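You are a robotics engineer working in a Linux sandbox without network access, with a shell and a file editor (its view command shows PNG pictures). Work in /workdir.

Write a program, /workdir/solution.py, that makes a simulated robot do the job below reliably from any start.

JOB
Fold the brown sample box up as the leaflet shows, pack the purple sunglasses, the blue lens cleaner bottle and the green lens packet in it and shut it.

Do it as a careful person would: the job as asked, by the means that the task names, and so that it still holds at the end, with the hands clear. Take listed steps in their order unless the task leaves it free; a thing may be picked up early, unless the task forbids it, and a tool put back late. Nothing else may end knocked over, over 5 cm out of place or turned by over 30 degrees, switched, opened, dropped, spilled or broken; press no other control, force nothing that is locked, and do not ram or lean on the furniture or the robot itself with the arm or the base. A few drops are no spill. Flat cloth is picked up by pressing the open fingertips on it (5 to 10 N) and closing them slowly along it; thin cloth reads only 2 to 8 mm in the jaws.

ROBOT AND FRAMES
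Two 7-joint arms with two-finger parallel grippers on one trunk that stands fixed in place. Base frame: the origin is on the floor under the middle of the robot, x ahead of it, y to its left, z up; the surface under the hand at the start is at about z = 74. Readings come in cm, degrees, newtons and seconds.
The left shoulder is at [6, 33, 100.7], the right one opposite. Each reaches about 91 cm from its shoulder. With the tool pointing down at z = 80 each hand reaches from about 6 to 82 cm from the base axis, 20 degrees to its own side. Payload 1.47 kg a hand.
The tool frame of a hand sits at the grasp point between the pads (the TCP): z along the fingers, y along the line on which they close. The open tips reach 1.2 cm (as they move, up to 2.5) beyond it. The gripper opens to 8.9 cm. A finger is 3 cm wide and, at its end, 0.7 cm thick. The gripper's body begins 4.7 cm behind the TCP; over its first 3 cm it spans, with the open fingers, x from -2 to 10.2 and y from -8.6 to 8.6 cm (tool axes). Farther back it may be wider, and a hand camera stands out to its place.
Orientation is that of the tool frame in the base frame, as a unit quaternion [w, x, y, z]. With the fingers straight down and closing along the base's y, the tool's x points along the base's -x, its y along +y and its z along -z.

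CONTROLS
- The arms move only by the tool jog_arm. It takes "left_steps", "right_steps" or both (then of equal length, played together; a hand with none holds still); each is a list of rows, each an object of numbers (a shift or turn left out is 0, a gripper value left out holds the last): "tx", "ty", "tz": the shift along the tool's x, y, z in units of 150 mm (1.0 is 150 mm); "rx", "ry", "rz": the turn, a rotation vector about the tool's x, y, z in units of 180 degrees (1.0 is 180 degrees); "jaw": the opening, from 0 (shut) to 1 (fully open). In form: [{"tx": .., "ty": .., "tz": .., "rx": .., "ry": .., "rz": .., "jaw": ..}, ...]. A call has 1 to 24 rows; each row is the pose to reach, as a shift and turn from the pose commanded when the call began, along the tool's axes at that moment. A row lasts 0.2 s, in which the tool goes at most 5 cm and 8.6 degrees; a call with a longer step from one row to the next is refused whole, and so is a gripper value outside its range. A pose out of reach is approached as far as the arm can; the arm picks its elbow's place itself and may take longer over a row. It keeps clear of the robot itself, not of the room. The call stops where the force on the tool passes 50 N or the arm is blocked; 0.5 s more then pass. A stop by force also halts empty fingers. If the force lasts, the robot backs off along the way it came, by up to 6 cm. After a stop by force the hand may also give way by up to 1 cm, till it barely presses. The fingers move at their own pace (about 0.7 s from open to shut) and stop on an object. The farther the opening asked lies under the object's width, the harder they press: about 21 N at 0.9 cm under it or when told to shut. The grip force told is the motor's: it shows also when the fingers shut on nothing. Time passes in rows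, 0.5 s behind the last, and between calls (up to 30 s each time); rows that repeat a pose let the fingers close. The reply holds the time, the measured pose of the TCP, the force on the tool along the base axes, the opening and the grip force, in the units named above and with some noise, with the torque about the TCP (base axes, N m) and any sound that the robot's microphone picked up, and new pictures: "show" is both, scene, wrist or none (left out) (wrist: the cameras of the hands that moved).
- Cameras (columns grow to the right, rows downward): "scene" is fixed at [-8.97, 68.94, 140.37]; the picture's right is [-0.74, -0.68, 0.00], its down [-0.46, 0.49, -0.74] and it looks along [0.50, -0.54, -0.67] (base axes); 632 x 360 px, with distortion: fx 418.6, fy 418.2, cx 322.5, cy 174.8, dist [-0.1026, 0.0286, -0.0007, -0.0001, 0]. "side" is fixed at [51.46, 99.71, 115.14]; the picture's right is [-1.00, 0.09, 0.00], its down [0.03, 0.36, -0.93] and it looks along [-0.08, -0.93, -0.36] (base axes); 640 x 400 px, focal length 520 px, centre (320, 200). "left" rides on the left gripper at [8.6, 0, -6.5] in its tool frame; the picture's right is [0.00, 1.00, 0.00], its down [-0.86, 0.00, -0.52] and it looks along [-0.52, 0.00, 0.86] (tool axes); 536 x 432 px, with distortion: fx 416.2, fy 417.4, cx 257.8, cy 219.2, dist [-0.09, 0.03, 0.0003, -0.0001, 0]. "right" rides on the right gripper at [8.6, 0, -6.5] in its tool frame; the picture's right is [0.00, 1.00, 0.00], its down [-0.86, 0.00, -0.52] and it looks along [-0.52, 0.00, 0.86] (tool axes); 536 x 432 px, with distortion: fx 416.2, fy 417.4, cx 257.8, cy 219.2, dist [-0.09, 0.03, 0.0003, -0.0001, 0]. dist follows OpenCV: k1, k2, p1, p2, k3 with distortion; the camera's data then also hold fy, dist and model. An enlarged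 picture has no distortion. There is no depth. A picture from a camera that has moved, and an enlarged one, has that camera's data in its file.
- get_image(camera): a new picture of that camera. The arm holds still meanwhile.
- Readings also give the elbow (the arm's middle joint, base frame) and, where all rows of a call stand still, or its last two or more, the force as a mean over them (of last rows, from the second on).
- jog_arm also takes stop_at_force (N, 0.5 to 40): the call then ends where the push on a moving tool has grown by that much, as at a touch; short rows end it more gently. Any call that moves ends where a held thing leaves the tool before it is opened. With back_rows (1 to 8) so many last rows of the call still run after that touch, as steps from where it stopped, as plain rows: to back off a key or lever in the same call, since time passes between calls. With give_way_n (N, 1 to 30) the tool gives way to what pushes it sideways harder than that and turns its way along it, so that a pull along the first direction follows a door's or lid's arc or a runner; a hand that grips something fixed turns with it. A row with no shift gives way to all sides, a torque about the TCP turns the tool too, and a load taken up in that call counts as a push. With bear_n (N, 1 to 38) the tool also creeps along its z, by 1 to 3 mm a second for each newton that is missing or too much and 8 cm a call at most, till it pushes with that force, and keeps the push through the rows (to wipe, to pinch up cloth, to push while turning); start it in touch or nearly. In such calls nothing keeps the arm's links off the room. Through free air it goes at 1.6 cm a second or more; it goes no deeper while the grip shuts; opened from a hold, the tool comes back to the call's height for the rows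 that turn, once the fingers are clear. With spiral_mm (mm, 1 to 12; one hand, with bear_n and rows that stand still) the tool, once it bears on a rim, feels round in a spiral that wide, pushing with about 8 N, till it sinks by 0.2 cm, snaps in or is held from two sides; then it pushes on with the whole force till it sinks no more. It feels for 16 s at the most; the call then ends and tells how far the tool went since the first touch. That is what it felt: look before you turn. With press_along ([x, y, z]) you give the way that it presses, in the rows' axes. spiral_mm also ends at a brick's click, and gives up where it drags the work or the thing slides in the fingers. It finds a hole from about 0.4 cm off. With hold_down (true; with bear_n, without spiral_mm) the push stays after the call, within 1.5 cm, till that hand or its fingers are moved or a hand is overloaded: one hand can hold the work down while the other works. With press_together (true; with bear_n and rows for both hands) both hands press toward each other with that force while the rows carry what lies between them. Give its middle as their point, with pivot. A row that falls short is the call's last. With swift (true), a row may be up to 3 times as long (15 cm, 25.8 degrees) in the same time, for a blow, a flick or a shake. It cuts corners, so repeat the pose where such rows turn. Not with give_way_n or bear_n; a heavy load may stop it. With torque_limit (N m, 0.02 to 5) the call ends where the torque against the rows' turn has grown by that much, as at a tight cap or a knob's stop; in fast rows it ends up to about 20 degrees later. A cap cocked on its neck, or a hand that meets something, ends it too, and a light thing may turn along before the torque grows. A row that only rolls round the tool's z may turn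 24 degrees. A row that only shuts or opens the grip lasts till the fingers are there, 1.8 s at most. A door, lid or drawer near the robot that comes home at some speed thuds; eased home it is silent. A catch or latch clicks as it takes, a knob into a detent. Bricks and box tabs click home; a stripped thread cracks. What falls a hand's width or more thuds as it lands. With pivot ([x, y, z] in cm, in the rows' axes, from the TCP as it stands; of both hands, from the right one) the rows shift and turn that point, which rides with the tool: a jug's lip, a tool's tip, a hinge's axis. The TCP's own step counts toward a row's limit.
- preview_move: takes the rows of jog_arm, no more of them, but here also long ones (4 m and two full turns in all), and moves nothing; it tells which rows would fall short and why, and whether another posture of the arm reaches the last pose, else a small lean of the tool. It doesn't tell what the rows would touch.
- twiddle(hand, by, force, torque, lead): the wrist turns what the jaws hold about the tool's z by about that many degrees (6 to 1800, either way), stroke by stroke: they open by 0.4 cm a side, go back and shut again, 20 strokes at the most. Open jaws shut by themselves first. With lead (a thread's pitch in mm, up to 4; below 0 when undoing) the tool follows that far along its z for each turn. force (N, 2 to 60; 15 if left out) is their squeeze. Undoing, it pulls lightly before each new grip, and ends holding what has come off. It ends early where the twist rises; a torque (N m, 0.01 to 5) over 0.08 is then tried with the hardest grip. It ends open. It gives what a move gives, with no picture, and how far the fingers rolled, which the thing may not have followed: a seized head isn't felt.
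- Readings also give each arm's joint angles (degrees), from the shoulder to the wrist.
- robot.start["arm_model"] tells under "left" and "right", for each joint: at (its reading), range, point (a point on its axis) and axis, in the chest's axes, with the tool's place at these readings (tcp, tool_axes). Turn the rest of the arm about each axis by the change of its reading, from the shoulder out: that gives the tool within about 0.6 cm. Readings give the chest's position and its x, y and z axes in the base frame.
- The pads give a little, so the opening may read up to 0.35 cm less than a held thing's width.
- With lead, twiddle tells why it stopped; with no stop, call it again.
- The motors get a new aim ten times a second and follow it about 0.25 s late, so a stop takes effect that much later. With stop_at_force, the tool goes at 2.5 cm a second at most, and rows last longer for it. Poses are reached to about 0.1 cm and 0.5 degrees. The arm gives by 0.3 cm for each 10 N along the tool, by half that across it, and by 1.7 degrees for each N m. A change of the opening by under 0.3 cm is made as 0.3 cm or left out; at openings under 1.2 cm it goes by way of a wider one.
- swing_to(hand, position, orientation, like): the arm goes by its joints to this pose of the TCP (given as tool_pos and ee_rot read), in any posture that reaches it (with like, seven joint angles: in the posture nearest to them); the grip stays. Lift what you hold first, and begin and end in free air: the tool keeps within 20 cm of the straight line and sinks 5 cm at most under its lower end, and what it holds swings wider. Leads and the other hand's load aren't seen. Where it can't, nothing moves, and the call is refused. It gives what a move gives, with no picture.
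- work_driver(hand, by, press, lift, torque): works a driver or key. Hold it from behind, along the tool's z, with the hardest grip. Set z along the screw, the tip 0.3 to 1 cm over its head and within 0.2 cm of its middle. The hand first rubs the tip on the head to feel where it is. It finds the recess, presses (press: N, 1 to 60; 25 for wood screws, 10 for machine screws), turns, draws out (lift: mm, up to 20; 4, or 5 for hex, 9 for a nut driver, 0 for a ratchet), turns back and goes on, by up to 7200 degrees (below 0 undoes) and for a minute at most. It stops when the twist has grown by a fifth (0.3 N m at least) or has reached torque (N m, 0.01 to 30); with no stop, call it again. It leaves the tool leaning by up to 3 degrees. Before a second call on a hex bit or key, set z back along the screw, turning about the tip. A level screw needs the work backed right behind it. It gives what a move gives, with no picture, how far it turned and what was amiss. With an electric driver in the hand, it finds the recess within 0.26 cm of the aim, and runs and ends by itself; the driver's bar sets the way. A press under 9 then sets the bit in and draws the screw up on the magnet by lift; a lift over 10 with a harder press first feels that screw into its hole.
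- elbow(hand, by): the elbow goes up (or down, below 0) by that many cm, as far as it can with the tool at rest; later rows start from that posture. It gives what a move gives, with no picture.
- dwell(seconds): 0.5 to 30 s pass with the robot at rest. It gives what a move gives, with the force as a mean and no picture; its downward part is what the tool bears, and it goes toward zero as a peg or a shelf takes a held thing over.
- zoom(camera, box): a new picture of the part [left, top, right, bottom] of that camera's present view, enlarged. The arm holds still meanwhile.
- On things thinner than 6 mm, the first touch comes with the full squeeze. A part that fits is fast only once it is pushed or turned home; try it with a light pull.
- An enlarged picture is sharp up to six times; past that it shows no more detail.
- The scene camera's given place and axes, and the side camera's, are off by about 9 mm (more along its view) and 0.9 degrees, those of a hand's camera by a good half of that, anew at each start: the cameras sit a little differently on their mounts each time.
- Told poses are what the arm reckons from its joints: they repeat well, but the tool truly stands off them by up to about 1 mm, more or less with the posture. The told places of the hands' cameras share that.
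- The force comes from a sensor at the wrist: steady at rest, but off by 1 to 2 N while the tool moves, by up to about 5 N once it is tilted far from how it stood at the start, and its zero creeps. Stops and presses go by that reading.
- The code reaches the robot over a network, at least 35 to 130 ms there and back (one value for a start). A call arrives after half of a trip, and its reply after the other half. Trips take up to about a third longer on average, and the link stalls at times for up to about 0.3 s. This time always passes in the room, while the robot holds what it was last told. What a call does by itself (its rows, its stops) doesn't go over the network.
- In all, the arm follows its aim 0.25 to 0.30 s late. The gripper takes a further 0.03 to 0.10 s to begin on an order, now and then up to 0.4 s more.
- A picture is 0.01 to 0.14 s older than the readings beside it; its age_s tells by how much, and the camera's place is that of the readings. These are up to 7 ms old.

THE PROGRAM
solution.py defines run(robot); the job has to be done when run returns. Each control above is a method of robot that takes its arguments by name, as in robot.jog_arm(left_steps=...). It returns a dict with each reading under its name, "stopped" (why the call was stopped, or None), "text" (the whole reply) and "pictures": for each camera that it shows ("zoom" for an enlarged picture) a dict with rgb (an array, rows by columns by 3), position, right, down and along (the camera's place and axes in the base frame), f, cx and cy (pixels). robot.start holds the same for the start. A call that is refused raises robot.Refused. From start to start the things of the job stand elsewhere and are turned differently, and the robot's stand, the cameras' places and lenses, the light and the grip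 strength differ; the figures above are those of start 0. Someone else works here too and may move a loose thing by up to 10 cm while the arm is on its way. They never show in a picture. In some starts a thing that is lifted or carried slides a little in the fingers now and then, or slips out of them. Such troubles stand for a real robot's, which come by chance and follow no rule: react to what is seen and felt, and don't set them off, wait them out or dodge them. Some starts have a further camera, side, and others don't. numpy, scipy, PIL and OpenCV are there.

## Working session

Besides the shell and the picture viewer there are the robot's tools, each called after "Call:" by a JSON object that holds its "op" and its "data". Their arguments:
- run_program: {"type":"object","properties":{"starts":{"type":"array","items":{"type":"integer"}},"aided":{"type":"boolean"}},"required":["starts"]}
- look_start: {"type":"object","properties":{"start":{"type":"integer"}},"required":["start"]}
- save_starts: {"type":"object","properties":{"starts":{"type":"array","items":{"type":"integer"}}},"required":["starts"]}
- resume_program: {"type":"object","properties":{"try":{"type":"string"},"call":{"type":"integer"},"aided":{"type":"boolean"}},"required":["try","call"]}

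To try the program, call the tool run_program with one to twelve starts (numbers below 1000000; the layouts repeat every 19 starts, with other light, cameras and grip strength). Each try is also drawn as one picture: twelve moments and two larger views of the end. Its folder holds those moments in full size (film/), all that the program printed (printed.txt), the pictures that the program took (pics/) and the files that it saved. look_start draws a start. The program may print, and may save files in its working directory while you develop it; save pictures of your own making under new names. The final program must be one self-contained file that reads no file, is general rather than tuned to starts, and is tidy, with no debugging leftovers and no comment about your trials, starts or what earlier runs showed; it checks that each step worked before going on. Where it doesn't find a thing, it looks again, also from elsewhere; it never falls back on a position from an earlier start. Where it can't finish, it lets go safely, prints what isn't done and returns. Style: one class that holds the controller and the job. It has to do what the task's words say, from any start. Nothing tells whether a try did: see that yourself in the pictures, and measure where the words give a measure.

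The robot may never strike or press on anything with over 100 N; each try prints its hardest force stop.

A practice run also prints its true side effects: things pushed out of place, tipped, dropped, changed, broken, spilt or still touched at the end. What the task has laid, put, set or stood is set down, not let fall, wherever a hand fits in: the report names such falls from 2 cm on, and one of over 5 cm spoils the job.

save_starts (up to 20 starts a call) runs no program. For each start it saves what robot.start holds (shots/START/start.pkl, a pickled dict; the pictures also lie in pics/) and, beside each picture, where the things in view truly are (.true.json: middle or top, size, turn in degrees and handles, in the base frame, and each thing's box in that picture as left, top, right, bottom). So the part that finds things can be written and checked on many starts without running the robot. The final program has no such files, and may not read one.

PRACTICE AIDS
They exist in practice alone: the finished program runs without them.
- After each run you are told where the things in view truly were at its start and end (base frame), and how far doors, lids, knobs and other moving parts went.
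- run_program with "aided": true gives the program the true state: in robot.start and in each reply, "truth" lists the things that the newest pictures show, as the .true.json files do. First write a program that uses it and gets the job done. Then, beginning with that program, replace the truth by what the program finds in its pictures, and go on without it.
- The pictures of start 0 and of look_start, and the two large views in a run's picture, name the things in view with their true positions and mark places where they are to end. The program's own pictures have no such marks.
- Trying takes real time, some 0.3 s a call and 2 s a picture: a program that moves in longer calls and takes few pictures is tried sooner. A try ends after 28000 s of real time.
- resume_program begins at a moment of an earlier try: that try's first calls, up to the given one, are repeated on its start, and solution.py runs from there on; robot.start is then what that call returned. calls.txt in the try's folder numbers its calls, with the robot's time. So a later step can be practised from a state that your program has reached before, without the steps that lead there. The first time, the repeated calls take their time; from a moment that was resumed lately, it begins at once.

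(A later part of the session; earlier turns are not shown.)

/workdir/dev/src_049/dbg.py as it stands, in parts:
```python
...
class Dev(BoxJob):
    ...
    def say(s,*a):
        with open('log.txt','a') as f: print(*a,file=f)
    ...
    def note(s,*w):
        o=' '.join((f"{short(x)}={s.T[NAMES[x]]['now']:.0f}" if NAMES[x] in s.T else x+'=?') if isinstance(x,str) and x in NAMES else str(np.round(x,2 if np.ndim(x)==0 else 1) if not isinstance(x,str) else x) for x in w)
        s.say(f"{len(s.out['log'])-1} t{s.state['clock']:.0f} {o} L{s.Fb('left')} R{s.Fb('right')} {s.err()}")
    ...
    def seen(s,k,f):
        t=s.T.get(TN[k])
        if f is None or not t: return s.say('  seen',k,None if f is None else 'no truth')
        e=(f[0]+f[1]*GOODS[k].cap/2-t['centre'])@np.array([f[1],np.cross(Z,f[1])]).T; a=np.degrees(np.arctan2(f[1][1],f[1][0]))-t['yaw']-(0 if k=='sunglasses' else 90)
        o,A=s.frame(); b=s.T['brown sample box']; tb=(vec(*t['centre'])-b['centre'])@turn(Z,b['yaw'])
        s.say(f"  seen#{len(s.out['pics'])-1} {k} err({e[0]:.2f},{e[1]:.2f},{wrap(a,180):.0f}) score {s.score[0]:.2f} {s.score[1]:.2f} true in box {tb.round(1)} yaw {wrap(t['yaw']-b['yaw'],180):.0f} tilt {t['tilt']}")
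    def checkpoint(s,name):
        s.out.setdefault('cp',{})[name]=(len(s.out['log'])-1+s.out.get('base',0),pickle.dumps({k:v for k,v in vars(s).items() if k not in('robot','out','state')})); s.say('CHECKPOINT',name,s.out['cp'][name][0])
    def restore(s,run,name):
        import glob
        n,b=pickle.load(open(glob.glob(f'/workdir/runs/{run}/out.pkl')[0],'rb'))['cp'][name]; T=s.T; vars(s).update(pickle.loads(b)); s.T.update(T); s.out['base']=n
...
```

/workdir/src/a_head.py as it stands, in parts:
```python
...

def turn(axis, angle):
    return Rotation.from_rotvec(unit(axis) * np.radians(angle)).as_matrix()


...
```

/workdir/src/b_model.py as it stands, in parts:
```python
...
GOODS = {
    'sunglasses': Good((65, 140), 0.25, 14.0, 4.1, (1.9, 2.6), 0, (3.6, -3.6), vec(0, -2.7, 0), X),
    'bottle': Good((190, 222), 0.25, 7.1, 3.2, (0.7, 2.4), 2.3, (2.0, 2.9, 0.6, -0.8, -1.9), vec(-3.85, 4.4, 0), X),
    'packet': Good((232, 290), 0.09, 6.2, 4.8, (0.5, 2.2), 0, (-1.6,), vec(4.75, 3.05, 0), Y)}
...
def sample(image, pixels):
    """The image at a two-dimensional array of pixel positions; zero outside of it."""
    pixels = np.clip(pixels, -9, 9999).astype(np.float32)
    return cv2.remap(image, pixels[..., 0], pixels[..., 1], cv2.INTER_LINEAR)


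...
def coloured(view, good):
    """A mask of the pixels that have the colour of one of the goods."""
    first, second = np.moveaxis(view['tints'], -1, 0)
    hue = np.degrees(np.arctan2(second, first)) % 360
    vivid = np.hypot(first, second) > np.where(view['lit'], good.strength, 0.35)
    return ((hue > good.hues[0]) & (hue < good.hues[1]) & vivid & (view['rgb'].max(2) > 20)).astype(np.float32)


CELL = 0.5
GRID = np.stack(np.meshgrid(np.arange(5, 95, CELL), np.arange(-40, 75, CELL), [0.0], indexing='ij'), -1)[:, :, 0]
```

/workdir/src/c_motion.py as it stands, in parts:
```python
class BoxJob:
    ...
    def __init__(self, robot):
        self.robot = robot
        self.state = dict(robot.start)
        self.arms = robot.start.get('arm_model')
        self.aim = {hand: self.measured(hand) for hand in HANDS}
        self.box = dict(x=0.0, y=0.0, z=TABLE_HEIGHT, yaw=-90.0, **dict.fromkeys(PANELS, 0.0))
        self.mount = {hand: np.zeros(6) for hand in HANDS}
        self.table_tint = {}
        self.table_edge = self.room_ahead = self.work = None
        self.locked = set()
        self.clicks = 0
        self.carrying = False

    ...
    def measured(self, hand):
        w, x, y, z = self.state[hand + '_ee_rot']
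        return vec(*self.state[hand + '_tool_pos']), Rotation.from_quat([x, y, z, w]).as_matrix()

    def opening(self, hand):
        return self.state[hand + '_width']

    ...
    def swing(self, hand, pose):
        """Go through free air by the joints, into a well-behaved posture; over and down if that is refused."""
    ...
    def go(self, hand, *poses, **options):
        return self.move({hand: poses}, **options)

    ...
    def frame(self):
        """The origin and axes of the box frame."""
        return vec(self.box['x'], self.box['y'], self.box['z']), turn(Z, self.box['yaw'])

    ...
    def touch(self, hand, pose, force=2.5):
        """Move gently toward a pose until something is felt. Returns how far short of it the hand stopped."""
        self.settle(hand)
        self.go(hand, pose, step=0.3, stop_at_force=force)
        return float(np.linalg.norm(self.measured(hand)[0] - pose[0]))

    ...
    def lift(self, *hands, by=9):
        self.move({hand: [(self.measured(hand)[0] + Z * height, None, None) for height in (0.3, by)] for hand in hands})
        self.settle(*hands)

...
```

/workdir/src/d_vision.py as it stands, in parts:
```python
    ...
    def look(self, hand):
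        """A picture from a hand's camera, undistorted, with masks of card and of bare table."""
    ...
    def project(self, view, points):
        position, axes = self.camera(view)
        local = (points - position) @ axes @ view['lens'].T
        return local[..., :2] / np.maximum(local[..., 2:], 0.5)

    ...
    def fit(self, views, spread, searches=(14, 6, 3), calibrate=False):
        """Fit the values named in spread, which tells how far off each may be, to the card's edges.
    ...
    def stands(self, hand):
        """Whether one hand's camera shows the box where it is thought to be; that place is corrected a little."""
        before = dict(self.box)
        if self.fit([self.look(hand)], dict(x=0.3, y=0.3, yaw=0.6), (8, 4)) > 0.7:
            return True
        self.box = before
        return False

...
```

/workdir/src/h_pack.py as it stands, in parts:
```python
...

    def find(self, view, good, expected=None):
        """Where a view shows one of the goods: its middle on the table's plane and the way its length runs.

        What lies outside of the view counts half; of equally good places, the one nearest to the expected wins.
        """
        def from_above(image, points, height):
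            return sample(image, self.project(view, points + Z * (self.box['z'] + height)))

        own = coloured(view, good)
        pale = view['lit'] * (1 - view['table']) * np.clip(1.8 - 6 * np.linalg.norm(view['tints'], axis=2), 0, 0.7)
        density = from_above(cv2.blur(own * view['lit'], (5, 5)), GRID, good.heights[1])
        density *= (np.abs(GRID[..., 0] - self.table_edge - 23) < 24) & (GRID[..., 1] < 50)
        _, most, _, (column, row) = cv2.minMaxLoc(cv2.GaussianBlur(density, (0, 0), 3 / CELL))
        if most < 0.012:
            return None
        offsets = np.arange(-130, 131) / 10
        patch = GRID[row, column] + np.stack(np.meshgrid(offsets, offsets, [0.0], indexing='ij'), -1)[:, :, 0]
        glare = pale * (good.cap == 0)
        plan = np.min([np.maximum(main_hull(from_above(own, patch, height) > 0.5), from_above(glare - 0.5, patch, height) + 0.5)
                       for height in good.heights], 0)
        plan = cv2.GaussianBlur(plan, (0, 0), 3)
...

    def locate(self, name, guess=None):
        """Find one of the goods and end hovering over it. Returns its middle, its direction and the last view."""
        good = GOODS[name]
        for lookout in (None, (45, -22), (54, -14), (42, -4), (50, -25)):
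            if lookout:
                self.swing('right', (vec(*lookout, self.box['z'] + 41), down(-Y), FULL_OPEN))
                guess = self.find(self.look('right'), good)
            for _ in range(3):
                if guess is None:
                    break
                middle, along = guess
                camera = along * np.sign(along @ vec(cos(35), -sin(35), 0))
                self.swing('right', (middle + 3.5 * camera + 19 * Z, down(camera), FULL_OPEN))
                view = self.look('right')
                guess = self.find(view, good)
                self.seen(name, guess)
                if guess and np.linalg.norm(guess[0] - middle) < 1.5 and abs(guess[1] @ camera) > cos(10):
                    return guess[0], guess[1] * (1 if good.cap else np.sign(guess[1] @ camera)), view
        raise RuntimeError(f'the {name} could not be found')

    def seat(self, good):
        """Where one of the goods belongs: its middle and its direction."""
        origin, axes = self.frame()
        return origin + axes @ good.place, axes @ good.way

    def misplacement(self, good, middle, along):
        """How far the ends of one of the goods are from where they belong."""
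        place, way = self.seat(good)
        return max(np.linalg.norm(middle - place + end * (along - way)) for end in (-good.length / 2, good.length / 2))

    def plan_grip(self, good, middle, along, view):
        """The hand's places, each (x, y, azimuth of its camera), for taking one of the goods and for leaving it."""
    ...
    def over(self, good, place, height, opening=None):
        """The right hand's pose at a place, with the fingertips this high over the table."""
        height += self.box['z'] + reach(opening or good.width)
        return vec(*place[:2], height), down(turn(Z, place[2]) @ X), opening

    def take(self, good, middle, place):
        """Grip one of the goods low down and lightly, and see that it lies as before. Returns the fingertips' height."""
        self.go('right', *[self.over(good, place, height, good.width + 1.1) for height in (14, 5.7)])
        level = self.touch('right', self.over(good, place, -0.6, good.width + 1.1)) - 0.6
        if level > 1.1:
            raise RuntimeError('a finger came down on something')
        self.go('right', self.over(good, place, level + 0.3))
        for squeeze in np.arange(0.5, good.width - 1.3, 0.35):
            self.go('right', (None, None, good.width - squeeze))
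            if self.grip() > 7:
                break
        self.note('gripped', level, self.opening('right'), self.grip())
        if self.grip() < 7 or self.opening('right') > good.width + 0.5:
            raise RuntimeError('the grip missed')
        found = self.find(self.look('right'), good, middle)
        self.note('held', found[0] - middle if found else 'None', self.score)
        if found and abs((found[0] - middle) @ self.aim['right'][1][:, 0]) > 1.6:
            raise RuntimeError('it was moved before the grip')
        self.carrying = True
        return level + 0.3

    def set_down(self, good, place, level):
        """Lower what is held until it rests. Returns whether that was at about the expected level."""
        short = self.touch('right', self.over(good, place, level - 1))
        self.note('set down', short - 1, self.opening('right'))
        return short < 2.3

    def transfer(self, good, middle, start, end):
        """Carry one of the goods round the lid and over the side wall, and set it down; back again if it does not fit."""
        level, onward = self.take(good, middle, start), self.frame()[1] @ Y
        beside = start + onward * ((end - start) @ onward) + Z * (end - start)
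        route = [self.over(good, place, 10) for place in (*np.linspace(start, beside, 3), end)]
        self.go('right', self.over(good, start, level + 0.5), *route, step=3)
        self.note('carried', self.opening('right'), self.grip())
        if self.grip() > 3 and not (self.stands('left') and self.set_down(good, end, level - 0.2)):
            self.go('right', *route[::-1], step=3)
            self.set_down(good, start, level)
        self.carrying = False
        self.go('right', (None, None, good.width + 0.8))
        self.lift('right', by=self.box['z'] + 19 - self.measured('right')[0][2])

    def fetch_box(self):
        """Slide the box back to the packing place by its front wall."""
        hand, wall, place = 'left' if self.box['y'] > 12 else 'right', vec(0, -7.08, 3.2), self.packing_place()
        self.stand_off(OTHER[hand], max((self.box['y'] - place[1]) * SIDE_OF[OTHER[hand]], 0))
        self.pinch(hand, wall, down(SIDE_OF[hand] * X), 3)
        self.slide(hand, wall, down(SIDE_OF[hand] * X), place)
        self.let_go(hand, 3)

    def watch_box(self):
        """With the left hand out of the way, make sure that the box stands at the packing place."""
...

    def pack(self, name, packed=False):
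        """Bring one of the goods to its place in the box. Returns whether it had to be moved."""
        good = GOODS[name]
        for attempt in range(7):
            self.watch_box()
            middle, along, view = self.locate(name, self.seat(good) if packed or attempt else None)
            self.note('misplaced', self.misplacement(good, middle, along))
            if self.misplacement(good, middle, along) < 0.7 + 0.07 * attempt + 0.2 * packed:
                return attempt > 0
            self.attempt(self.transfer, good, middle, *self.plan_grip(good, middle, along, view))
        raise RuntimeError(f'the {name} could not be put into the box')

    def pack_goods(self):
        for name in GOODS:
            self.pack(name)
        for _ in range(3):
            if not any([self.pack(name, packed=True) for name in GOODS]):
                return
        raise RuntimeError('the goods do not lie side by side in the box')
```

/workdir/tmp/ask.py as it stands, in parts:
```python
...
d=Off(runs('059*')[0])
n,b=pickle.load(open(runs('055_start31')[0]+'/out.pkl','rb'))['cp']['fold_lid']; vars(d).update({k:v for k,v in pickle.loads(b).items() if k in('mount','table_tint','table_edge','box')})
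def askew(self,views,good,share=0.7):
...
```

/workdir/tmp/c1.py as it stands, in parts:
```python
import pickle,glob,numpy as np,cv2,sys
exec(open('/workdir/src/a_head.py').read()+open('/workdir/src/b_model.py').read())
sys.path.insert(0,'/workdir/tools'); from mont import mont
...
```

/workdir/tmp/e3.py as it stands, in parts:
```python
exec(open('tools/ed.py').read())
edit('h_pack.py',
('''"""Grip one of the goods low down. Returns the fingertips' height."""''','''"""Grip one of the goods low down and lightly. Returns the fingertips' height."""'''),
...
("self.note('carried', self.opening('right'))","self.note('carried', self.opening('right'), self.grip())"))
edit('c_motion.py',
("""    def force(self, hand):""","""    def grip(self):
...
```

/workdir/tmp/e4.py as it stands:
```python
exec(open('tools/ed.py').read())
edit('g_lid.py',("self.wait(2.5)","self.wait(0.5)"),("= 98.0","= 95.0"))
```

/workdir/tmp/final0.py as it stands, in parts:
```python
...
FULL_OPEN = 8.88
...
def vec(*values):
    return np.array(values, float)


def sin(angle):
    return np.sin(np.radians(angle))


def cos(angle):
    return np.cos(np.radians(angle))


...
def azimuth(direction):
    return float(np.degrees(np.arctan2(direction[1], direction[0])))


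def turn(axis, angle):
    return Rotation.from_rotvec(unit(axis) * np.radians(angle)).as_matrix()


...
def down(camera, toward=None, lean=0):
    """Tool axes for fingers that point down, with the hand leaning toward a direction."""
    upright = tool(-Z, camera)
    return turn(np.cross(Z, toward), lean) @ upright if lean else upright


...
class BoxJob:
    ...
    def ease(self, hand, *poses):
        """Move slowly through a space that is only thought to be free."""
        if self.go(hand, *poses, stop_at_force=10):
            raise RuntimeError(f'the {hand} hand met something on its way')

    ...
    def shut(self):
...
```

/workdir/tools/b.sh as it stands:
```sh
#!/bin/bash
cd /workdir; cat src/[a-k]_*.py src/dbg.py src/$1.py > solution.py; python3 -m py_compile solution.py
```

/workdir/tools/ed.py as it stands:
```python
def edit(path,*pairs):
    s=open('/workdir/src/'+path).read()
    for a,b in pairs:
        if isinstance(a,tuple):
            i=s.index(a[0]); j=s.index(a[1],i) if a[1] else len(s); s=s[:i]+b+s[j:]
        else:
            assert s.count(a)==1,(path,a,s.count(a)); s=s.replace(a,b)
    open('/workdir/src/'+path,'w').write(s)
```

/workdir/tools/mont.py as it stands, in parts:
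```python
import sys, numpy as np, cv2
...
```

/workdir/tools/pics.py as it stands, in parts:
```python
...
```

```bash
cd /workdir && cp -r src tmp/src_060 && python3 - <<'E'
exec(open('tools/ed.py').read())
edit('c_motion.py',("        self.locked = set()\n","        self.locked = set()\n        self.homes = {}\n"))
edit('h_pack.py',
("""        density *= (np.abs(GRID[..., 0] - self.table_edge - 23) < 24) & (GRID[..., 1] < 50)
""","""        density *= self.at_hand(GRID)
"""),
("""    def find(self, view, good, expected=None):
""",'''    def at_hand(self, points):
        """Which points lie over the part of the table where the goods can be."""
        return (np.abs(points[..., 0] - self.table_edge - 23) < 24) & (points[..., 1] < 50)

    def find(self, view, good, expected=None):
'''),
(("    def locate(self, name","    def seat("),'''    def carve(self, good, views):
        """The middle and the long axis, upward, of the space where the views agree on the colour of one of the goods."""
        space = np.hstack([GRID + Z * (self.box['z'] + height) for height in np.arange(0.5, 8, CELL)])
        masks = [cv2.medianBlur(coloured(view, good) * view['lit'], 3) for view in views]
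        votes = self.at_hand(space) * sum(sample(cv2.morphologyEx(mask, cv2.MORPH_CLOSE, np.ones((35, 35))),
                                                 self.project(view, space)) for view, mask in zip(views, masks))
        points = space[votes > 0.8 * max(votes.max(), 3)]
        if len(points) < 30:
            raise RuntimeError('it is nowhere to be seen')
        along = np.linalg.eigh(np.cov(points.T))[1][:, -1]
        return points.mean(0), along * np.copysign(1, along[2])

    def look_out(self, place):
        """A wide view of the tray and the box."""
        self.swing('right', (vec(*place, self.box['z'] + 41), down(-Y), FULL_OPEN))
        return self.look('right')

    def look_at(self, point, camera):
        """A close view of a point on the table, with the camera to a given side of it."""
        self.swing('right', (vec(*point[:2], self.box['z'] + 19) + 3.5 * camera, down(camera), FULL_OPEN))
        return self.look('right')

    def locate(self, name, guess=None):
        """Find one of the goods lying flat and end over it. Returns its middle, its direction and the last view."""
        good = GOODS[name]
        for lookout in (None, *LOOKOUTS):
            if lookout:
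                guess = self.find(self.look_out(lookout), good)
            for _ in range(3):
                if guess is None:
                    break
                middle, along = guess
                camera = along * np.sign(along @ vec(cos(35), -sin(35), 0))
                view = self.look_at(middle, camera)
                guess = self.find(view, good)
                self.seen(name, guess)
                if guess and np.linalg.norm(guess[0] - middle) < 1.5 and abs(guess[1] @ camera) > cos(10):
                    return guess[0], guess[1] * (1 if good.cap else np.sign(guess[1] @ camera)), view
        return None

'''),
(("    def take(self","    def set_down("),'''    def take(self, good, place, floor=0):
        """Grip one of the goods lightly, just over the table or a higher floor. Returns the fingertips' height."""
        self.go('right', *[self.over(good, place, floor + height, good.width + 1.1) for height in (14, 5.7)])
        level = self.touch('right', self.over(good, place, floor - 0.6, good.width + 1.1)) + floor - 0.6
        if level > floor + 1.1:
            raise RuntimeError('a finger came down on something')
        self.go('right', self.over(good, place, level + 0.3))
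        for squeeze in np.arange(0.5, good.width - 1.3, 0.35):
            self.go('right', (None, None, good.width - squeeze))
            if self.grip() > 7:
                break
        self.note('gripped', level, self.opening('right'), self.grip())
        if self.grip() < 7 or self.opening('right') > good.width + 0.5:
            raise RuntimeError('the grip missed')
        return level + 0.3

'''),
(("    def transfer(self","    def fetch_box("),'''    def release(self, good):
        self.carrying = False
        self.go('right', (None, None, good.width + 0.8))
        self.lift('right', by=self.box['z'] + 19 - self.measured('right')[0][2])

    def transfer(self, good, middle, start, end):
        """Carry one of the goods round the lid and over the side wall, and set it down; back again if it does not fit."""
        level, onward = self.take(good, start), self.frame()[1] @ Y
        found = self.find(self.look('right'), good, middle)
        self.note('held', found[0] - middle if found else 'None', self.score)
        if found and abs((found[0] - middle) @ self.aim['right'][1][:, 0]) > 1.6:
            raise RuntimeError('it was moved before the grip')
        self.carrying = True
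        beside = start + onward * ((end - start) @ onward) + Z * (end - start)
        route = [self.over(good, place, 10) for place in (*np.linspace(start, beside, 3), end)]
        self.go('right', self.over(good, start, level + 0.5), *route, step=3)
        self.note('carried', self.opening('right'), self.grip())
        if self.grip() > 3 and not (self.stands('left') and self.set_down(good, end, level - 0.2)):
            self.go('right', *route[::-1], step=3)
            self.set_down(good, start, level)
        self.release(good)

    def retrieve(self, good, home, way):
        """Take one of the goods that has come to lean on something back to where it first lay, to lie flat there."""
        middle, _ = self.carve(good, [self.look_out(place) for place in LOOKOUTS])
        middle, along = self.carve(good, [self.look_at(middle, turn(Z, angle) @ X) for angle in (-110, -35, 40, 115)])
        self.note('carved', middle, along)
        grip, sign = min(map(abs, good.grips)), np.sign(along @ vec(cos(35), -sin(35), 0))
        point, way = middle + grip * along, way * np.sign(way @ along)
        start, end = vec(*point[:2], azimuth(sign * along)), vec(*(home + grip * way)[:2], azimuth(sign * way))
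        self.swing('right', self.over(good, start, 17))
        level = self.take(good, start, max(point[2] - self.box['z'] - 1.5, 0))
        self.carrying = True
        self.go('right', self.over(good, start, level + 12), self.over(good, end, level + 12), step=3)
        self.set_down(good, end, 0)
        self.release(good)

'''),
(("    def pack(self","    def pack_goods("),'''    def pack(self, name, packed=False):
        """Bring one of the goods to its place in the box. Returns whether it had to be moved."""
        good = GOODS[name]
        for attempt in range(8):
            self.watch_box()
            found = self.locate(name, self.seat(good) if packed or attempt else None)
            if found:
                middle, along, view = found
                self.homes.setdefault(name, (middle, along))
                self.note('misplaced', self.misplacement(good, middle, along))
                if self.misplacement(good, middle, along) < 0.7 + 0.07 * attempt + 0.2 * packed:
                    return attempt > 0
                self.attempt(self.transfer, good, middle, *self.plan_grip(good, middle, along, view))
            elif name in self.homes:
                self.attempt(self.retrieve, good, *self.homes[name])
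            else:
                raise RuntimeError(f'the {name} could not be found')
        raise RuntimeError(f'the {name} could not be put into the box')

'''))
edit('b_model.py',("CELL = 0.5\n","LOOKOUTS = (45, -22), (54, -14), (42, -4), (50, -25)\nCELL = 0.5\n"))
E
cat > src/t4.py <<'E'

DROPS=[dict(bottle=0.6,packet=0.8),dict(sunglasses=0.8,bottle=0.8,packet=0.85),dict(sunglasses=1.0,bottle=0.92,packet=1.0),dict(sunglasses=0.2,bottle=0.3,packet=0.7),dict(sunglasses=0.7,bottle=0.5,packet=0.92)]
def main(d):
    k=int(open('/workdir/tmp/k').read()); open('/workdir/tmp/k','w').write(str(k+1)); todo=dict(DROPS[k%len(DROPS)]); d.say('variant',k)
    d.restore('055_start31','fold_lid'); d.tag='pack'
    real=d.transfer
    def transfer(good,middle,start,end):
        name=next(n for n in GOODS if GOODS[n] is good)
        if name not in todo: return real(good,middle,start,end)
        level=d.take(good,start); onward=d.frame()[1]@Y
        found=d.find(d.look('right'),good,middle)
        if found and abs((found[0]-middle)@d.aim['right'][1][:,0])>1.6: raise RuntimeError('it was moved before the grip')
        part=todo.pop(name)
        beside=start+onward*((end-start)@onward)+Z*(end-start)
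        a,b=np.linalg.norm((beside-start)[:2]),np.linalg.norm((end-beside)[:2]); s=part*(a+b)
        pts=[start,start+(beside-start)*s/a] if s<a else [start,(start+beside)/2,beside,beside+(end-beside)*(s-a)/b]
        d.go('right',d.over(good,start,level+0.5),*[d.over(good,p,10) for p in pts],step=3)
        d.go('right',(None,None,good.width+1)); d.say('DROPPED',name,part)
        raise RuntimeError('the held thing left the tool')
    d.transfer=transfer
    d.pack_goods(); d.checkpoint('pack_goods'); d.shut(); d.say('DONE')
E
echo 0 > tmp/k; tools/b.sh t4 && echo ok
```

```text
ok
```

```bash
cd /workdir && python3 - <<'E'
exec(open('tools/ed.py').read())
edit('a_head.py',("def turn(axis, angle):",'''def easy_way(direction):
    """1 or -1: which of a direction's two ways the right hand's camera turns to with ease."""
    return np.copysign(1, direction @ vec(cos(35), -sin(35), 0))


def turn(axis, angle):'''))
edit('h_pack.py',
("camera = along * np.sign(along @ vec(cos(35), -sin(35), 0))","camera = along * easy_way(along)"),
(("        grip, sign = min(map(abs","        self.swing('right', self.over(good, start, 17))"),'''        grip, sign, way = min(map(abs, good.grips)), easy_way(along), way * easy_way(way)
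        point = middle + grip * along
        start, end = vec(*point[:2], azimuth(sign * along)), vec(*(home + sign * grip * way)[:2], azimuth(way))
'''))
E
tools/b.sh t4 && echo ok
```

```text
ok
```

Call:
{"op": "resume_program", "data": {"try": "055_start31", "call": 276, "aided": true}}

```text
start 31: the program ran to its end; ended at 913 s after 269 calls; force stops 0; side effects: sample cleaner was dropped, not set down; blue lens cleaner bottle was let fall 7 cm into its place; picture: runs/061_start31/film.png
truly, at the start (base frame, cm): brown sample box middle [41.1, 20.2, 74.1], turned -124.0 degrees; purple sunglasses middle [45.7, -18.7, 76.3], turned -84.0 degrees; brown sample box inside top [41.2, 20.1, 74.3], turned -124.0 degrees; blue lens cleaner bottle middle [36.9, -14.9, 75.6], turned -81.0 degrees; green lens packet middle [37.6, -23.4, 75.4], turned -90.0 degrees; purple sunglasses outer arm middle [46.7, -18.9, 74.8], turned to 0.6 degrees (shut 0.0, open 86.0); goods tray middle [40.8, -19.1, 74.5], turned -85.0 degrees; brown sample box back wall middle [49.1, 14.8, 74.1], turned to -0.0 degrees (shut 90.0, open 0.0); brown sample box right side middle [34.7, 10.7, 74.1], turned to 0.0 degrees (shut 90.0, open 0.0); brown sample box front wall middle [33.0, 25.6, 74.1], turned to -0.0 degrees (shut 90.0, open 0.0); brown sample box left side middle [47.4, 29.7, 74.1], turned to 0.0 degrees (shut 90.0, open 0.0); brown sample box right back ear middle [42.7, 5.4, 74.1], turned to 0.0 degrees (shut 90.0, open 0.0); brown sample box wall top middle [30.9, 27.1, 74.1], turned to -0.0 degrees (shut 90.0, open 0.0); brown sample box left back ear middle [55.4, 24.3, 74.1], turned to 0.0 degrees (shut 90.0, open 0.0); brown sample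 box right front ear middle [26.5, 16.3, 74.1], turned to -0.0 degrees (shut 90.0, open 0.0); brown sample box right lid wing middle [51.2, 1.0, 74.1], turned to 0.0 degrees (shut 90.0, open 0.0)
truly, at the end (base frame, cm): brown sample box middle [38.2, 11.9, 74.1], turned -91.0 degrees; purple sunglasses middle [35.7, 12.2, 76.1], turned -91.0 degrees; brown sample box inside top [38.4, 11.9, 74.3], turned -91.0 degrees; blue lens cleaner bottle middle [42.7, 4.8, 78.3], turned 179.0 degrees; green lens packet middle [37.7, -23.3, 75.4], turned -90.0 degrees; brown sample box right lid wing middle [53.5, 3.0, 82.9], turned to 91.5 degrees (shut 90.0, open 0.0); brown sample box lid flap middle [59.8, 11.5, 87.6], turned to 49.3 degrees (shut 90.0, open 0.0); brown sample box lid middle [54.5, 11.6, 81.4], turned to 0.1 degrees (shut 90.0, open 0.0); brown sample box right back ear middle [45.4, 5.2, 76.4], turned to 86.4 degrees (shut 90.0, open 0.0); brown sample box right side middle [38.1, 2.8, 76.4], turned to 90.5 degrees (shut 90.0, open 0.0); brown sample box wall top middle [31.1, 12.1, 78.7], turned to 87.6 degrees (shut 90.0, open 0.0); brown sample box back wall middle [47.4, 11.8, 75.6], turned to 39.3 degrees (shut 90.0, open 0.0); brown sample box left lid wing middle [53.8, 20.2, 82.9], turned to 93.6 degrees (shut 90.0, open 0.0); purple sunglasses inner arm middle [36.7, 12.5, 75.0], turned to -0.0 degrees (shut 0.0, open 86.0); purple sunglasses outer arm middle [36.6, 11.8, 74.6], turned to 0.7 degrees (shut 0.0, open 86.0); brown sample box inner wall middle [31.5, 12.1, 76.5], turned to 91.5 degrees (shut 90.0, open 0.0)
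truly, parts that move: purple sunglasses outer arm turns from 0 (shut) to 86 (open) degrees: 0.6 at the start, 0.3 to 1 on the way, 0.7 at the end; brown sample box back wall turns from 90 (shut) to 0 (open) degrees: -0 at the start, -0 to 39.3 on the way, 39.3 at the end; brown sample box right side turns from 90 (shut) to 0 (open) degrees: 0 at the start, 0 to 90.5 on the way, 90.5 at the end; brown sample box front wall turns from 90 (shut) to 0 (open) degrees: -0 at the start, -0 to 89.4 on the way, 89.4 at the end; brown sample box left side turns from 90 (shut) to 0 (open) degrees: 0 at the start, 0 to 90.4 on the way, 90.4 at the end; brown sample box right back ear turns from 90 (shut) to 0 (open) degrees: 0 at the start, 0 to 94.4 on the way, 86.4 at the end; brown sample box wall top turns from 90 (shut) to 0 (open) degrees: -0 at the start, -0 to 87.6 on the way, 87.6 at the end; brown sample box left back ear turns from 90 (shut) to 0 (open) degrees: 0 at the start, 0 to 92.6 on the way, 92.6 at the end
transfer is broken off: it was moved before the grip
transfer is broken off: the held thing left the tool
retrieve is broken off: a finger came down on something
retrieve is broken off: a finger came down on something
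retrieve is broken off: a finger came down on something
retrieve is broken off: a finger came down on something
retrieve is broken off: a finger came down on something
retrieve is broken off: a finger came down on something
RuntimeError('the bottle could not be put into the box')
```

```bash
cd /workdir && grep -n "carved\|bottle" runs/061_start31/log.txt | cut -c1-150 | head -20; python3 - <<'E'
import pickle,numpy as np
o=pickle.load(open('runs/061_start31/out.pkl','rb'))
import re
n=int([l for l in open('runs/061_start31/log.txt') if 'carved' in l][0].split()[0])
for i in range(n,n+6):
    r=o['log'][i]; print(i,r['control'],r['right_tool_pos'],r['right_ee_rot'],r['right_width'],r['right_contact_force'],r['right_wrist_torque'],r['stopped'])
print([i for i,p in enumerate(o['pics']) if n-8<=p['n']<=n])
E
```

```text
14:  seen#9 bottle err(-0.46,0.02,-1) score 0.85 0.17 true in box [26.9 -0.9  1.5] yaw 10 tilt 0
19:  seen bottle None
20:  seen#14 bottle err(-0.25,-0.00,-2) score 0.86 0.18 true in box [26.2  4.8  1.5] yaw 7 tilt 0
23:DROPPED bottle 0.6
26:  seen#17 bottle err(1.25,0.20,1) score 0.66 0.07 true in box [7.1 4.6 4.2] yaw -90 tilt 45
27:  seen bottle None
28:84 t680 carved [42.5  5.4 77.5] [ 0.1 -0.5  0.8] L[0 0 0] R[-1  0  0] e(-0.08,0.05,0.0)
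31:  seen#32 bottle err(1.23,0.31,-3) score 0.67 0.07 true in box [7.  4.6 4.2] yaw -90 tilt 45
32:  seen bottle None
33:120 t724 carved [42.5  5.4 77.4] [ 0.1 -0.6  0.8] L[ 0 -1  0] R[-1  0  0] e(-0.07,0.07,-0.0)
36:  seen#47 bottle err(1.23,0.31,-3) score 0.66 0.07 true in box [7.  4.6 4.2] yaw -90 tilt 45
37:  seen bottle None
38:156 t767 carved [42.5  5.5 77.4] [ 0.1 -0.6  0.8] L[0 0 0] R[-1  0 -1] e(-0.09,0.08,-0.1)
41:  seen#62 bottle err(1.25,0.20,1) score 0.66 0.07 true in box [7.  4.6 4.2] yaw -90 tilt 45
42:  seen bottle None
43:192 t810 carved [42.5  5.5 77.4] [ 0.1 -0.6  0.8] L[0 0 0] R[-1  0  0] e(-0.08,0.07,-0.1)
46:  seen#77 bottle err(1.25,0.20,1) score 0.68 0.07 true in box [7.  4.6 4.2] yaw -90 tilt 45
47:  seen bottle None
48:228 t855 carved [42.5  5.5 77.4] [ 0.1 -0.6  0.8] L[0 0 0] R[-1  0  0] e(-0.07,0.05,-0.1)
51:  seen#92 bottle err(1.25,0.10,1) score 0.67 0.07 true in box [7.  4.6 4.2] yaw -90 tilt 45Traceback (most recent call last):
  File "<stdin>", line 6, in <module>
KeyError: 'right_tool_pos'
```

```bash
cd /workdir && python3 - <<'E'
import pickle,numpy as np
o=pickle.load(open('runs/061_start31/out.pkl','rb'))
n=84
for i in range(n+1,n+6):
    r=o['log'][i]; print(i,r['control'],[r.get('right_'+k) for k in('tool_pos','ee_rot','width','contact_force','wrist_torque')],r['stopped'])
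print([i for i,p in enumerate(o['pics']) if n-8<=p['n']<=n])
E
python3 tools/pics.py '061*' 4 0.6 . '27,31'
```

```text
85 swing_to [[42.49, 4.99, 93.47], [-0.002, 0.762, -0.647, -0.001], 8.88, [0.1, 0.7, -0.5], [-0.09, 0.01, 0.02]] None
86 jog_arm [[42.53, 5.03, 84.57], [0.001, 0.76, -0.649, 0.0], 4.28, [-0.1, 0.5, 0.0], [-0.06, -0.02, 0.02]] None
87 jog_arm [[42.53, 5.04, 80.7], [0.0, 0.76, -0.649, 0.001], 4.28, [0.2, 0.6, 0.1], [-0.05, 0.02, 0.02]] stopped in row 15 (right hand): the force on the tool changed by as much as was asked; the commanded pose now lies on the row's line, as far along as the tool got
88 jog_arm [[42.53, 5.03, 80.69], [0.0, 0.76, -0.649, 0.001], 5.48, [0.3, 0.5, -0.5], [-0.06, 0.03, 0.02]] None
89 jog_arm [[42.52, 5.06, 98.04], [0.0, 0.76, -0.65, 0.001], 5.48, [0.0, 0.6, -0.5], [-0.07, -0.01, 0.02]] None
[26, 27, 28, 29, 30]
4
```

View /workdir/tmp/v.png

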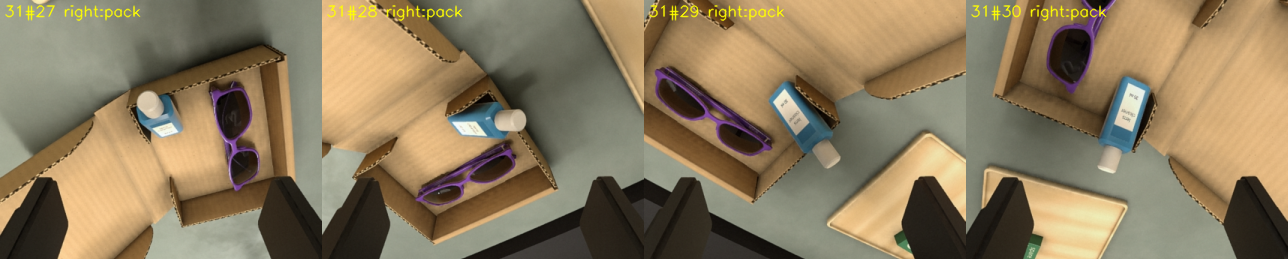

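```bash
cd /workdir && sed -i 's/min(map(abs, good.grips))/max(map(abs, good.grips))/' src/h_pack.py && echo 0 > tmp/k && tools/b.sh t4 && echo ok
```

```text
ok
```

Call:
{"op": "resume_program", "data": {"try": "055_start31", "call": 276, "aided": true}}

```text
start 31: the program ran to its end; ended at 814 s after 170 calls; force stops 0; side effects: none; picture: runs/062_start31/film.png
truly, at the start (base frame, cm): brown sample box middle [41.1, 20.2, 74.1], turned -124.0 degrees; purple sunglasses middle [45.7, -18.7, 76.3], turned -84.0 degrees; brown sample box inside top [41.2, 20.1, 74.3], turned -124.0 degrees; blue lens cleaner bottle middle [36.9, -14.9, 75.6], turned -81.0 degrees; green lens packet middle [37.6, -23.4, 75.4], turned -90.0 degrees; purple sunglasses outer arm middle [46.7, -18.9, 74.8], turned to 0.6 degrees (shut 0.0, open 86.0); goods tray middle [40.8, -19.1, 74.5], turned -85.0 degrees; brown sample box back wall middle [49.1, 14.8, 74.1], turned to -0.0 degrees (shut 90.0, open 0.0); brown sample box right side middle [34.7, 10.7, 74.1], turned to 0.0 degrees (shut 90.0, open 0.0); brown sample box front wall middle [33.0, 25.6, 74.1], turned to -0.0 degrees (shut 90.0, open 0.0); brown sample box left side middle [47.4, 29.7, 74.1], turned to 0.0 degrees (shut 90.0, open 0.0); brown sample box right back ear middle [42.7, 5.4, 74.1], turned to 0.0 degrees (shut 90.0, open 0.0); brown sample box wall top middle [30.9, 27.1, 74.1], turned to -0.0 degrees (shut 90.0, open 0.0); brown sample box left back ear middle [55.4, 24.3, 74.1], turned to 0.0 degrees (shut 90.0, open 0.0); brown sample box right front ear middle [26.5, 16.3, 74.1], turned to -0.0 degrees (shut 90.0, open 0.0); brown sample box right lid wing middle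 [51.2, 1.0, 74.1], turned to 0.0 degrees (shut 90.0, open 0.0)
truly, at the end (base frame, cm): brown sample box middle [38.3, 11.7, 74.1], turned -90.0 degrees; purple sunglasses middle [35.6, 12.1, 76.1], turned -90.0 degrees; brown sample box inside top [38.5, 11.7, 74.3], turned -90.0 degrees; blue lens cleaner bottle middle [42.9, 14.2, 75.4], turned 179.0 degrees; green lens packet middle [41.2, 6.8, 75.2], turned 89.0 degrees; brown sample box right lid wing middle [53.7, 2.9, 82.9], turned to 91.5 degrees (shut 90.0, open 0.0); brown sample box lid middle [54.6, 11.6, 81.4], turned to -0.0 degrees (shut 90.0, open 0.0); brown sample box lid flap middle [60.0, 11.6, 87.5], turned to 49.3 degrees (shut 90.0, open 0.0); brown sample box right back ear middle [45.4, 5.0, 76.4], turned to 88.4 degrees (shut 90.0, open 0.0); brown sample box back wall middle [47.5, 11.6, 75.6], turned to 39.2 degrees (shut 90.0, open 0.0); brown sample box right side middle [38.3, 2.5, 76.4], turned to 89.6 degrees (shut 90.0, open 0.0); brown sample box left lid wing middle [53.8, 20.2, 82.9], turned to 93.6 degrees (shut 90.0, open 0.0); brown sample box left back ear middle [45.3, 18.2, 76.4], turned to 92.6 degrees (shut 90.0, open 0.0); brown sample box wall top middle [31.2, 11.7, 78.7], turned to 87.6 degrees (shut 90.0, open 0.0); purple sunglasses inner arm middle [36.6, 12.5, 75.0], turned to -0.0 degrees (shut 0.0, open 86.0); purple sunglasses outer arm middle [36.6, 11.8, 74.6], turned to 0.7 degrees (shut 0.0, open 86.0)
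truly, parts that move: purple sunglasses outer arm turns from 0 (shut) to 86 (open) degrees: 0.6 at the start, 0.4 to 1 on the way, 0.7 at the end; brown sample box back wall turns from 90 (shut) to 0 (open) degrees: -0 at the start, -0 to 39.3 on the way, 39.2 at the end; brown sample box right side turns from 90 (shut) to 0 (open) degrees: 0 at the start, 0 to 89.6 on the way, 89.6 at the end; brown sample box front wall turns from 90 (shut) to 0 (open) degrees: -0 at the start, -0 to 89.4 on the way, 89.4 at the end; brown sample box left side turns from 90 (shut) to 0 (open) degrees: 0 at the start, 0 to 90.4 on the way, 90.4 at the end; brown sample box right back ear turns from 90 (shut) to 0 (open) degrees: 0 at the start, 0 to 94.4 on the way, 88.4 at the end; brown sample box wall top turns from 90 (shut) to 0 (open) degrees: -0 at the start, -0 to 87.6 on the way, 87.6 at the end; brown sample box left back ear turns from 90 (shut) to 0 (open) degrees: 0 at the start, 0 to 92.6 on the way, 92.6 at the end
transfer is broken off: it was moved before the grip
transfer is broken off: the held thing left the tool
transfer is broken off: the held thing left the tool
AttributeError("Can't get local object 'main.<locals>.transfer'")
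```

Call:
{"op": "resume_program", "data": {"try": "055_start31", "call": 276, "aided": true}}

```text
start 31: the program ran to its end; ended at 694 s after 107 calls; force stops 0; side effects: none; picture: runs/063_start31/film.png
truly, at the start (base frame, cm): brown sample box middle [41.1, 20.2, 74.1], turned -124.0 degrees; purple sunglasses middle [45.7, -18.7, 76.3], turned -84.0 degrees; brown sample box inside top [41.2, 20.1, 74.3], turned -124.0 degrees; blue lens cleaner bottle middle [36.9, -14.9, 75.6], turned -81.0 degrees; green lens packet middle [37.6, -23.4, 75.4], turned -90.0 degrees; purple sunglasses outer arm middle [46.7, -18.9, 74.8], turned to 0.6 degrees (shut 0.0, open 86.0); goods tray middle [40.8, -19.1, 74.5], turned -85.0 degrees; brown sample box back wall middle [49.1, 14.8, 74.1], turned to -0.0 degrees (shut 90.0, open 0.0); brown sample box right side middle [34.7, 10.7, 74.1], turned to 0.0 degrees (shut 90.0, open 0.0); brown sample box front wall middle [33.0, 25.6, 74.1], turned to -0.0 degrees (shut 90.0, open 0.0); brown sample box left side middle [47.4, 29.7, 74.1], turned to 0.0 degrees (shut 90.0, open 0.0); brown sample box right back ear middle [42.7, 5.4, 74.1], turned to 0.0 degrees (shut 90.0, open 0.0); brown sample box wall top middle [30.9, 27.1, 74.1], turned to -0.0 degrees (shut 90.0, open 0.0); brown sample box left back ear middle [55.4, 24.3, 74.1], turned to 0.0 degrees (shut 90.0, open 0.0); brown sample box right front ear middle [26.5, 16.3, 74.1], turned to -0.0 degrees (shut 90.0, open 0.0); brown sample box right lid wing middle [51.2, 1.0, 74.1], turned to 0.0 degrees (shut 90.0, open 0.0)
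truly, at the end (base frame, cm): brown sample box middle [38.1, 12.1, 74.1], turned -91.0 degrees; purple sunglasses middle [34.1, 10.5, 74.7], turned -91.0 degrees; brown sample box inside top [38.3, 12.1, 74.3], turned -91.0 degrees; blue lens cleaner bottle middle [36.9, -14.9, 75.6], turned -81.0 degrees; green lens packet middle [37.6, -23.4, 75.4], turned -90.0 degrees; brown sample box wall top middle [31.0, 12.3, 78.7], turned to 87.6 degrees (shut 90.0, open 0.0); purple sunglasses outer arm middle [33.6, 10.2, 76.5], turned to 0.8 degrees (shut 0.0, open 86.0); brown sample box right front ear middle [30.9, 5.9, 76.4], turned to 89.6 degrees (shut 90.0, open 0.0); brown sample box right side middle [37.9, 2.9, 76.4], turned to 89.5 degrees (shut 90.0, open 0.0); purple sunglasses inner arm middle [33.4, 10.8, 76.1], turned to -0.0 degrees (shut 0.0, open 86.0); brown sample box inner wall middle [31.4, 12.2, 76.5], turned to 91.5 degrees (shut 90.0, open 0.0); brown sample box front wall middle [30.7, 12.3, 76.4], turned to 89.3 degrees (shut 90.0, open 0.0); brown sample box right back ear middle [44.8, 5.3, 76.4], turned to 94.3 degrees (shut 90.0, open 0.0); brown sample box right lid wing middle [53.4, 3.1, 82.8], turned to 91.5 degrees (shut 90.0, open 0.0); brown sample box left side middle [38.3, 21.2, 76.4], turned to 90.4 degrees (shut 90.0, open 0.0); brown sample box back wall middle [47.3, 11.9, 75.6], turned to 39.0 degrees (shut 90.0, open 0.0)
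truly, parts that move: purple sunglasses outer arm turns from 0 (shut) to 86 (open) degrees: 0.6 at the start, 0 to 15.9 on the way, 0.8 at the end; brown sample box back wall turns from 90 (shut) to 0 (open) degrees: -0 at the start, -0 to 39.3 on the way, 39 at the end; brown sample box right side turns from 90 (shut) to 0 (open) degrees: 0 at the start, 0 to 89.6 on the way, 89.5 at the end; brown sample box front wall turns from 90 (shut) to 0 (open) degrees: -0 at the start, -0 to 89.4 on the way, 89.3 at the end; brown sample box left side turns from 90 (shut) to 0 (open) degrees: 0 at the start, 0 to 90.4 on the way, 90.4 at the end; brown sample box right back ear turns from 90 (shut) to 0 (open) degrees: 0 at the start, 0 to 94.4 on the way, 94.3 at the end; brown sample box wall top turns from 90 (shut) to 0 (open) degrees: -0 at the start, -0 to 87.6 on the way, 87.6 at the end; brown sample box left back ear turns from 90 (shut) to 0 (open) degrees: 0 at the start, 0 to 92.6 on the way, 92.5 at the end
transfer is broken off: the held thing left the tool
transfer is broken off: a finger came down on something
transfer is broken off: a finger came down on something
transfer is broken off: a finger came down on something
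transfer is broken off: a finger came down on something
transfer is broken off: a finger came down on something
transfer is broken off: a finger came down on something
RuntimeError('the sunglasses could not be put into the box')
```

```bash
cd /workdir && for r in runs/062* runs/063*; do echo == $r; grep -v "fit#\|held \|carried\|^  seen .*None" $r/log.txt | sed 's/ L\[.*//' | cut -c1-130 | grep -v "^[0-9]* t[0-9]* \(up\|61\|70\|84\|guided\|pressed\)"; done
```

```text
== runs/062_start31
variant 0
  seen#2 sunglasses err(-0.10,0.01,-1) score 0.87 0.13 true in box [30.6  7.9  2.2] yaw 7 tilt 1
6 t574 misplaced 32.8
10 t582 gripped 0.39 4.12 16.0
15 t595 set down 0.05 4.12
  seen#6 sunglasses err(-0.20,-0.00,-1) score 0.86 0.12 true in box [-0.4 -2.7  2. ] yaw 1 tilt 1
22 t602 misplaced 0.26
  seen#9 bottle err(-0.36,0.01,-1) score 0.86 0.18 true in box [26.9 -0.8  1.5] yaw 10 tilt 0
28 t609 misplaced 36.53
32 t617 gripped 0.41 3.24 16.4
33 t617 TROUBLE transfer it was moved before the grip
  seen#14 bottle err(-0.25,0.10,-1) score 0.85 0.17 true in box [26.3  4.8  1.5] yaw 6 tilt 0
44 t633 misplaced 34.33
48 t641 gripped 0.41 3.2 18.4
DROPPED bottle 0.6
  seen#17 bottle err(1.25,0.10,1) score 0.67 0.07 true in box [7.  5.1 4.1] yaw -90 tilt 45
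84 t682 carved [43.   5.4 77.5] [ 0.1 -0.5  0.8]
89 t695 gripped 4.51 3.24 16.7
92 t709 set down 5.13 3.2
  seen#34 bottle err(-0.36,0.01,0) score 0.85 0.17 true in box [26.8 -1.2  1.5] yaw 8 tilt 0
103 t721 misplaced 36.48
107 t729 gripped 0.41 3.2 18.9
113 t744 set down -0.03 3.2
  seen#38 bottle err(-0.15,-0.12,0) score 0.83 0.16 true in box [-2.4  4.5  1.3] yaw 89 tilt 0
120 t751 misplaced 0.19
  seen#41 packet err(-0.40,0.00,0) score 0.85 0.32 true in box [35.1 -0.6  1.3] yaw 0 tilt 0
126 t758 misplaced 30.62
130 t766 gripped 0.43 4.72 14.8
DROPPED packet 0.8
  seen#44 packet err(0.01,-0.10,0) score 0.89 0.41 true in box [16.4  2.7  0.8] yaw -6 tilt 180
  seen#45 packet err(-0.09,-0.11,0) score 0.90 0.40 true in box [16.4  2.7  0.8] yaw -6 tilt 180
142 t779 misplaced 11.86
146 t787 gripped -0.1 4.72 15.5
151 t798 set down 0.53 4.72
  seen#49 packet err(-0.40,0.11,2) score 0.84 0.38 true in box [4.9 2.9 1.1] yaw -1 tilt 180
158 t804 misplaced 0.48
  seen#51 sunglasses err(-0.20,0.10,-1) score 0.86 0.12 true in box [-0.4 -2.7  2. ] yaw 0 tilt 1
162 t808 misplaced 0.27
  seen#53 bottle err(-0.05,-0.22,0) score 0.82 0.16 true in box [-2.5  4.6  1.3] yaw 89 tilt 0
166 t810 misplaced 0.18
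  seen#55 packet err(-0.40,0.10,1) score 0.83 0.38 true in box [4.9 2.9 1.1] yaw -1 tilt 180
170 t814 misplaced 0.46
ain
    d.pack_goods(); d.checkpoint('pack_goods'); d.shut(); d.say('DONE')
                    ~~~~~~~~~~~~^^^^^^^^^^^^^^
  File "solution.py", line 1515, in checkpoint
    s.out.setdefault('cp',{})[name]=(len(s.out['log'])-1+s.out.get('base',0),pickle.dumps({k:v for k,v in vars(s).items() if k not
                                                                             ~~~~~~~~~~~~^^^^^^^^^^^^^^^^^^^^^^^^^^^^^^^^^^^^^^^^^
AttributeError: Can't get local object 'main.<locals>.transfer'

== runs/063_start31
variant 1
  seen#2 sunglasses err(0.01,0.10,-1) score 0.87 0.13 true in box [30.6  7.9  2.2] yaw 7 tilt 1
6 t574 misplaced 32.64
10 t582 gripped 0.39 4.12 15.9
DROPPED sunglasses 0.8
  seen#5 sunglasses err(-1.00,0.12,-7) score 0.56 0.16 true in box [ 8.7 -4.9  3.9] yaw 9 tilt 78
  seen#6 sunglasses err(1.16,-1.60,1) score 0.81 0.18 true in box [ 8.7 -4.9  3.9] yaw 9 tilt 78
  seen#7 sunglasses err(1.03,-0.89,-3) score 0.86 0.21 true in box [ 8.7 -4.9  3.9] yaw 9 tilt 78
24 t598 misplaced 7.85
34 t613 gripped -0.13 1.68 15.7
39 t624 set down 0.27 1.68
  seen#11 sunglasses err(-0.20,0.10,0) score 0.87 0.18 true in box [ 1.7 -4.   0.6] yaw 0 tilt 161
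  seen#12 sunglasses err(-0.10,0.20,0) score 0.86 0.19 true in box [ 1.7 -4.   0.6] yaw 0 tilt 161
48 t631 misplaced 2.25
50 t634 TROUBLE transfer a finger came down on something
  seen#14 sunglasses err(-0.20,0.10,0) score 0.87 0.18 true in box [ 1.7 -4.   0.6] yaw 0 tilt 161
  seen#15 sunglasses err(-0.10,0.20,0) score 0.86 0.19 true in box [ 1.7 -4.   0.6] yaw 0 tilt 161
59 t642 misplaced 2.26
61 t645 TROUBLE transfer a finger came down on something
  seen#17 sunglasses err(-0.20,0.10,0) score 0.87 0.18 true in box [ 1.7 -4.   0.6] yaw 0 tilt 161
  seen#18 sunglasses err(-0.20,0.20,0) score 0.86 0.19 true in box [ 1.7 -4.   0.6] yaw 0 tilt 161
70 t653 misplaced 2.32
72 t656 TROUBLE transfer a finger came down on something
  seen#20 sunglasses err(-0.10,0.10,0) score 0.87 0.18 true in box [ 1.7 -4.   0.6] yaw 0 tilt 161
  seen#21 sunglasses err(-0.20,0.20,0) score 0.86 0.19 true in box [ 1.7 -4.   0.6] yaw 0 tilt 161
81 t664 misplaced 2.33
83 t668 TROUBLE transfer a finger came down on something
  seen#23 sunglasses err(-0.20,0.10,0) score 0.87 0.18 true in box [ 1.7 -4.   0.6] yaw 0 tilt 161
  seen#24 sunglasses err(-0.10,0.20,0) score 0.86 0.19 true in box [ 1.7 -4.   0.6] yaw 0 tilt 161
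92 t676 misplaced 2.25
94 t679 TROUBLE transfer a finger came down on something
  seen#26 sunglasses err(-0.20,0.10,0) score 0.87 0.18 true in box [ 1.7 -4.   0.6] yaw 0 tilt 161
  seen#27 sunglasses err(-0.10,0.20,0) score 0.86 0.19 true in box [ 1.7 -4.   0.6] yaw 0 tilt 161
103 t687 misplaced 2.24
105 t690 TROUBLE transfer a finger came down on something
Traceback (most recent call last):
  File "solution.py", line 1524, in run
    try: main(d)
         ~~~~^^^
  File "solution.py", line 1547, in main
    d.pack_goods(); d.checkpoint('pack_goods'); d.shut(); d.say('DONE')
    ~~~~~~~~~~~~^^
  File "solution.py", line 1378, in pack_goods
    self.pack(name)
    ~~~~~~~~~^^^^^^
  File "solution.py", line 1374, in pack
    raise RuntimeError(f'the {name} could not be put into the box')
RuntimeError: the sunglasses could not be put into the box
```

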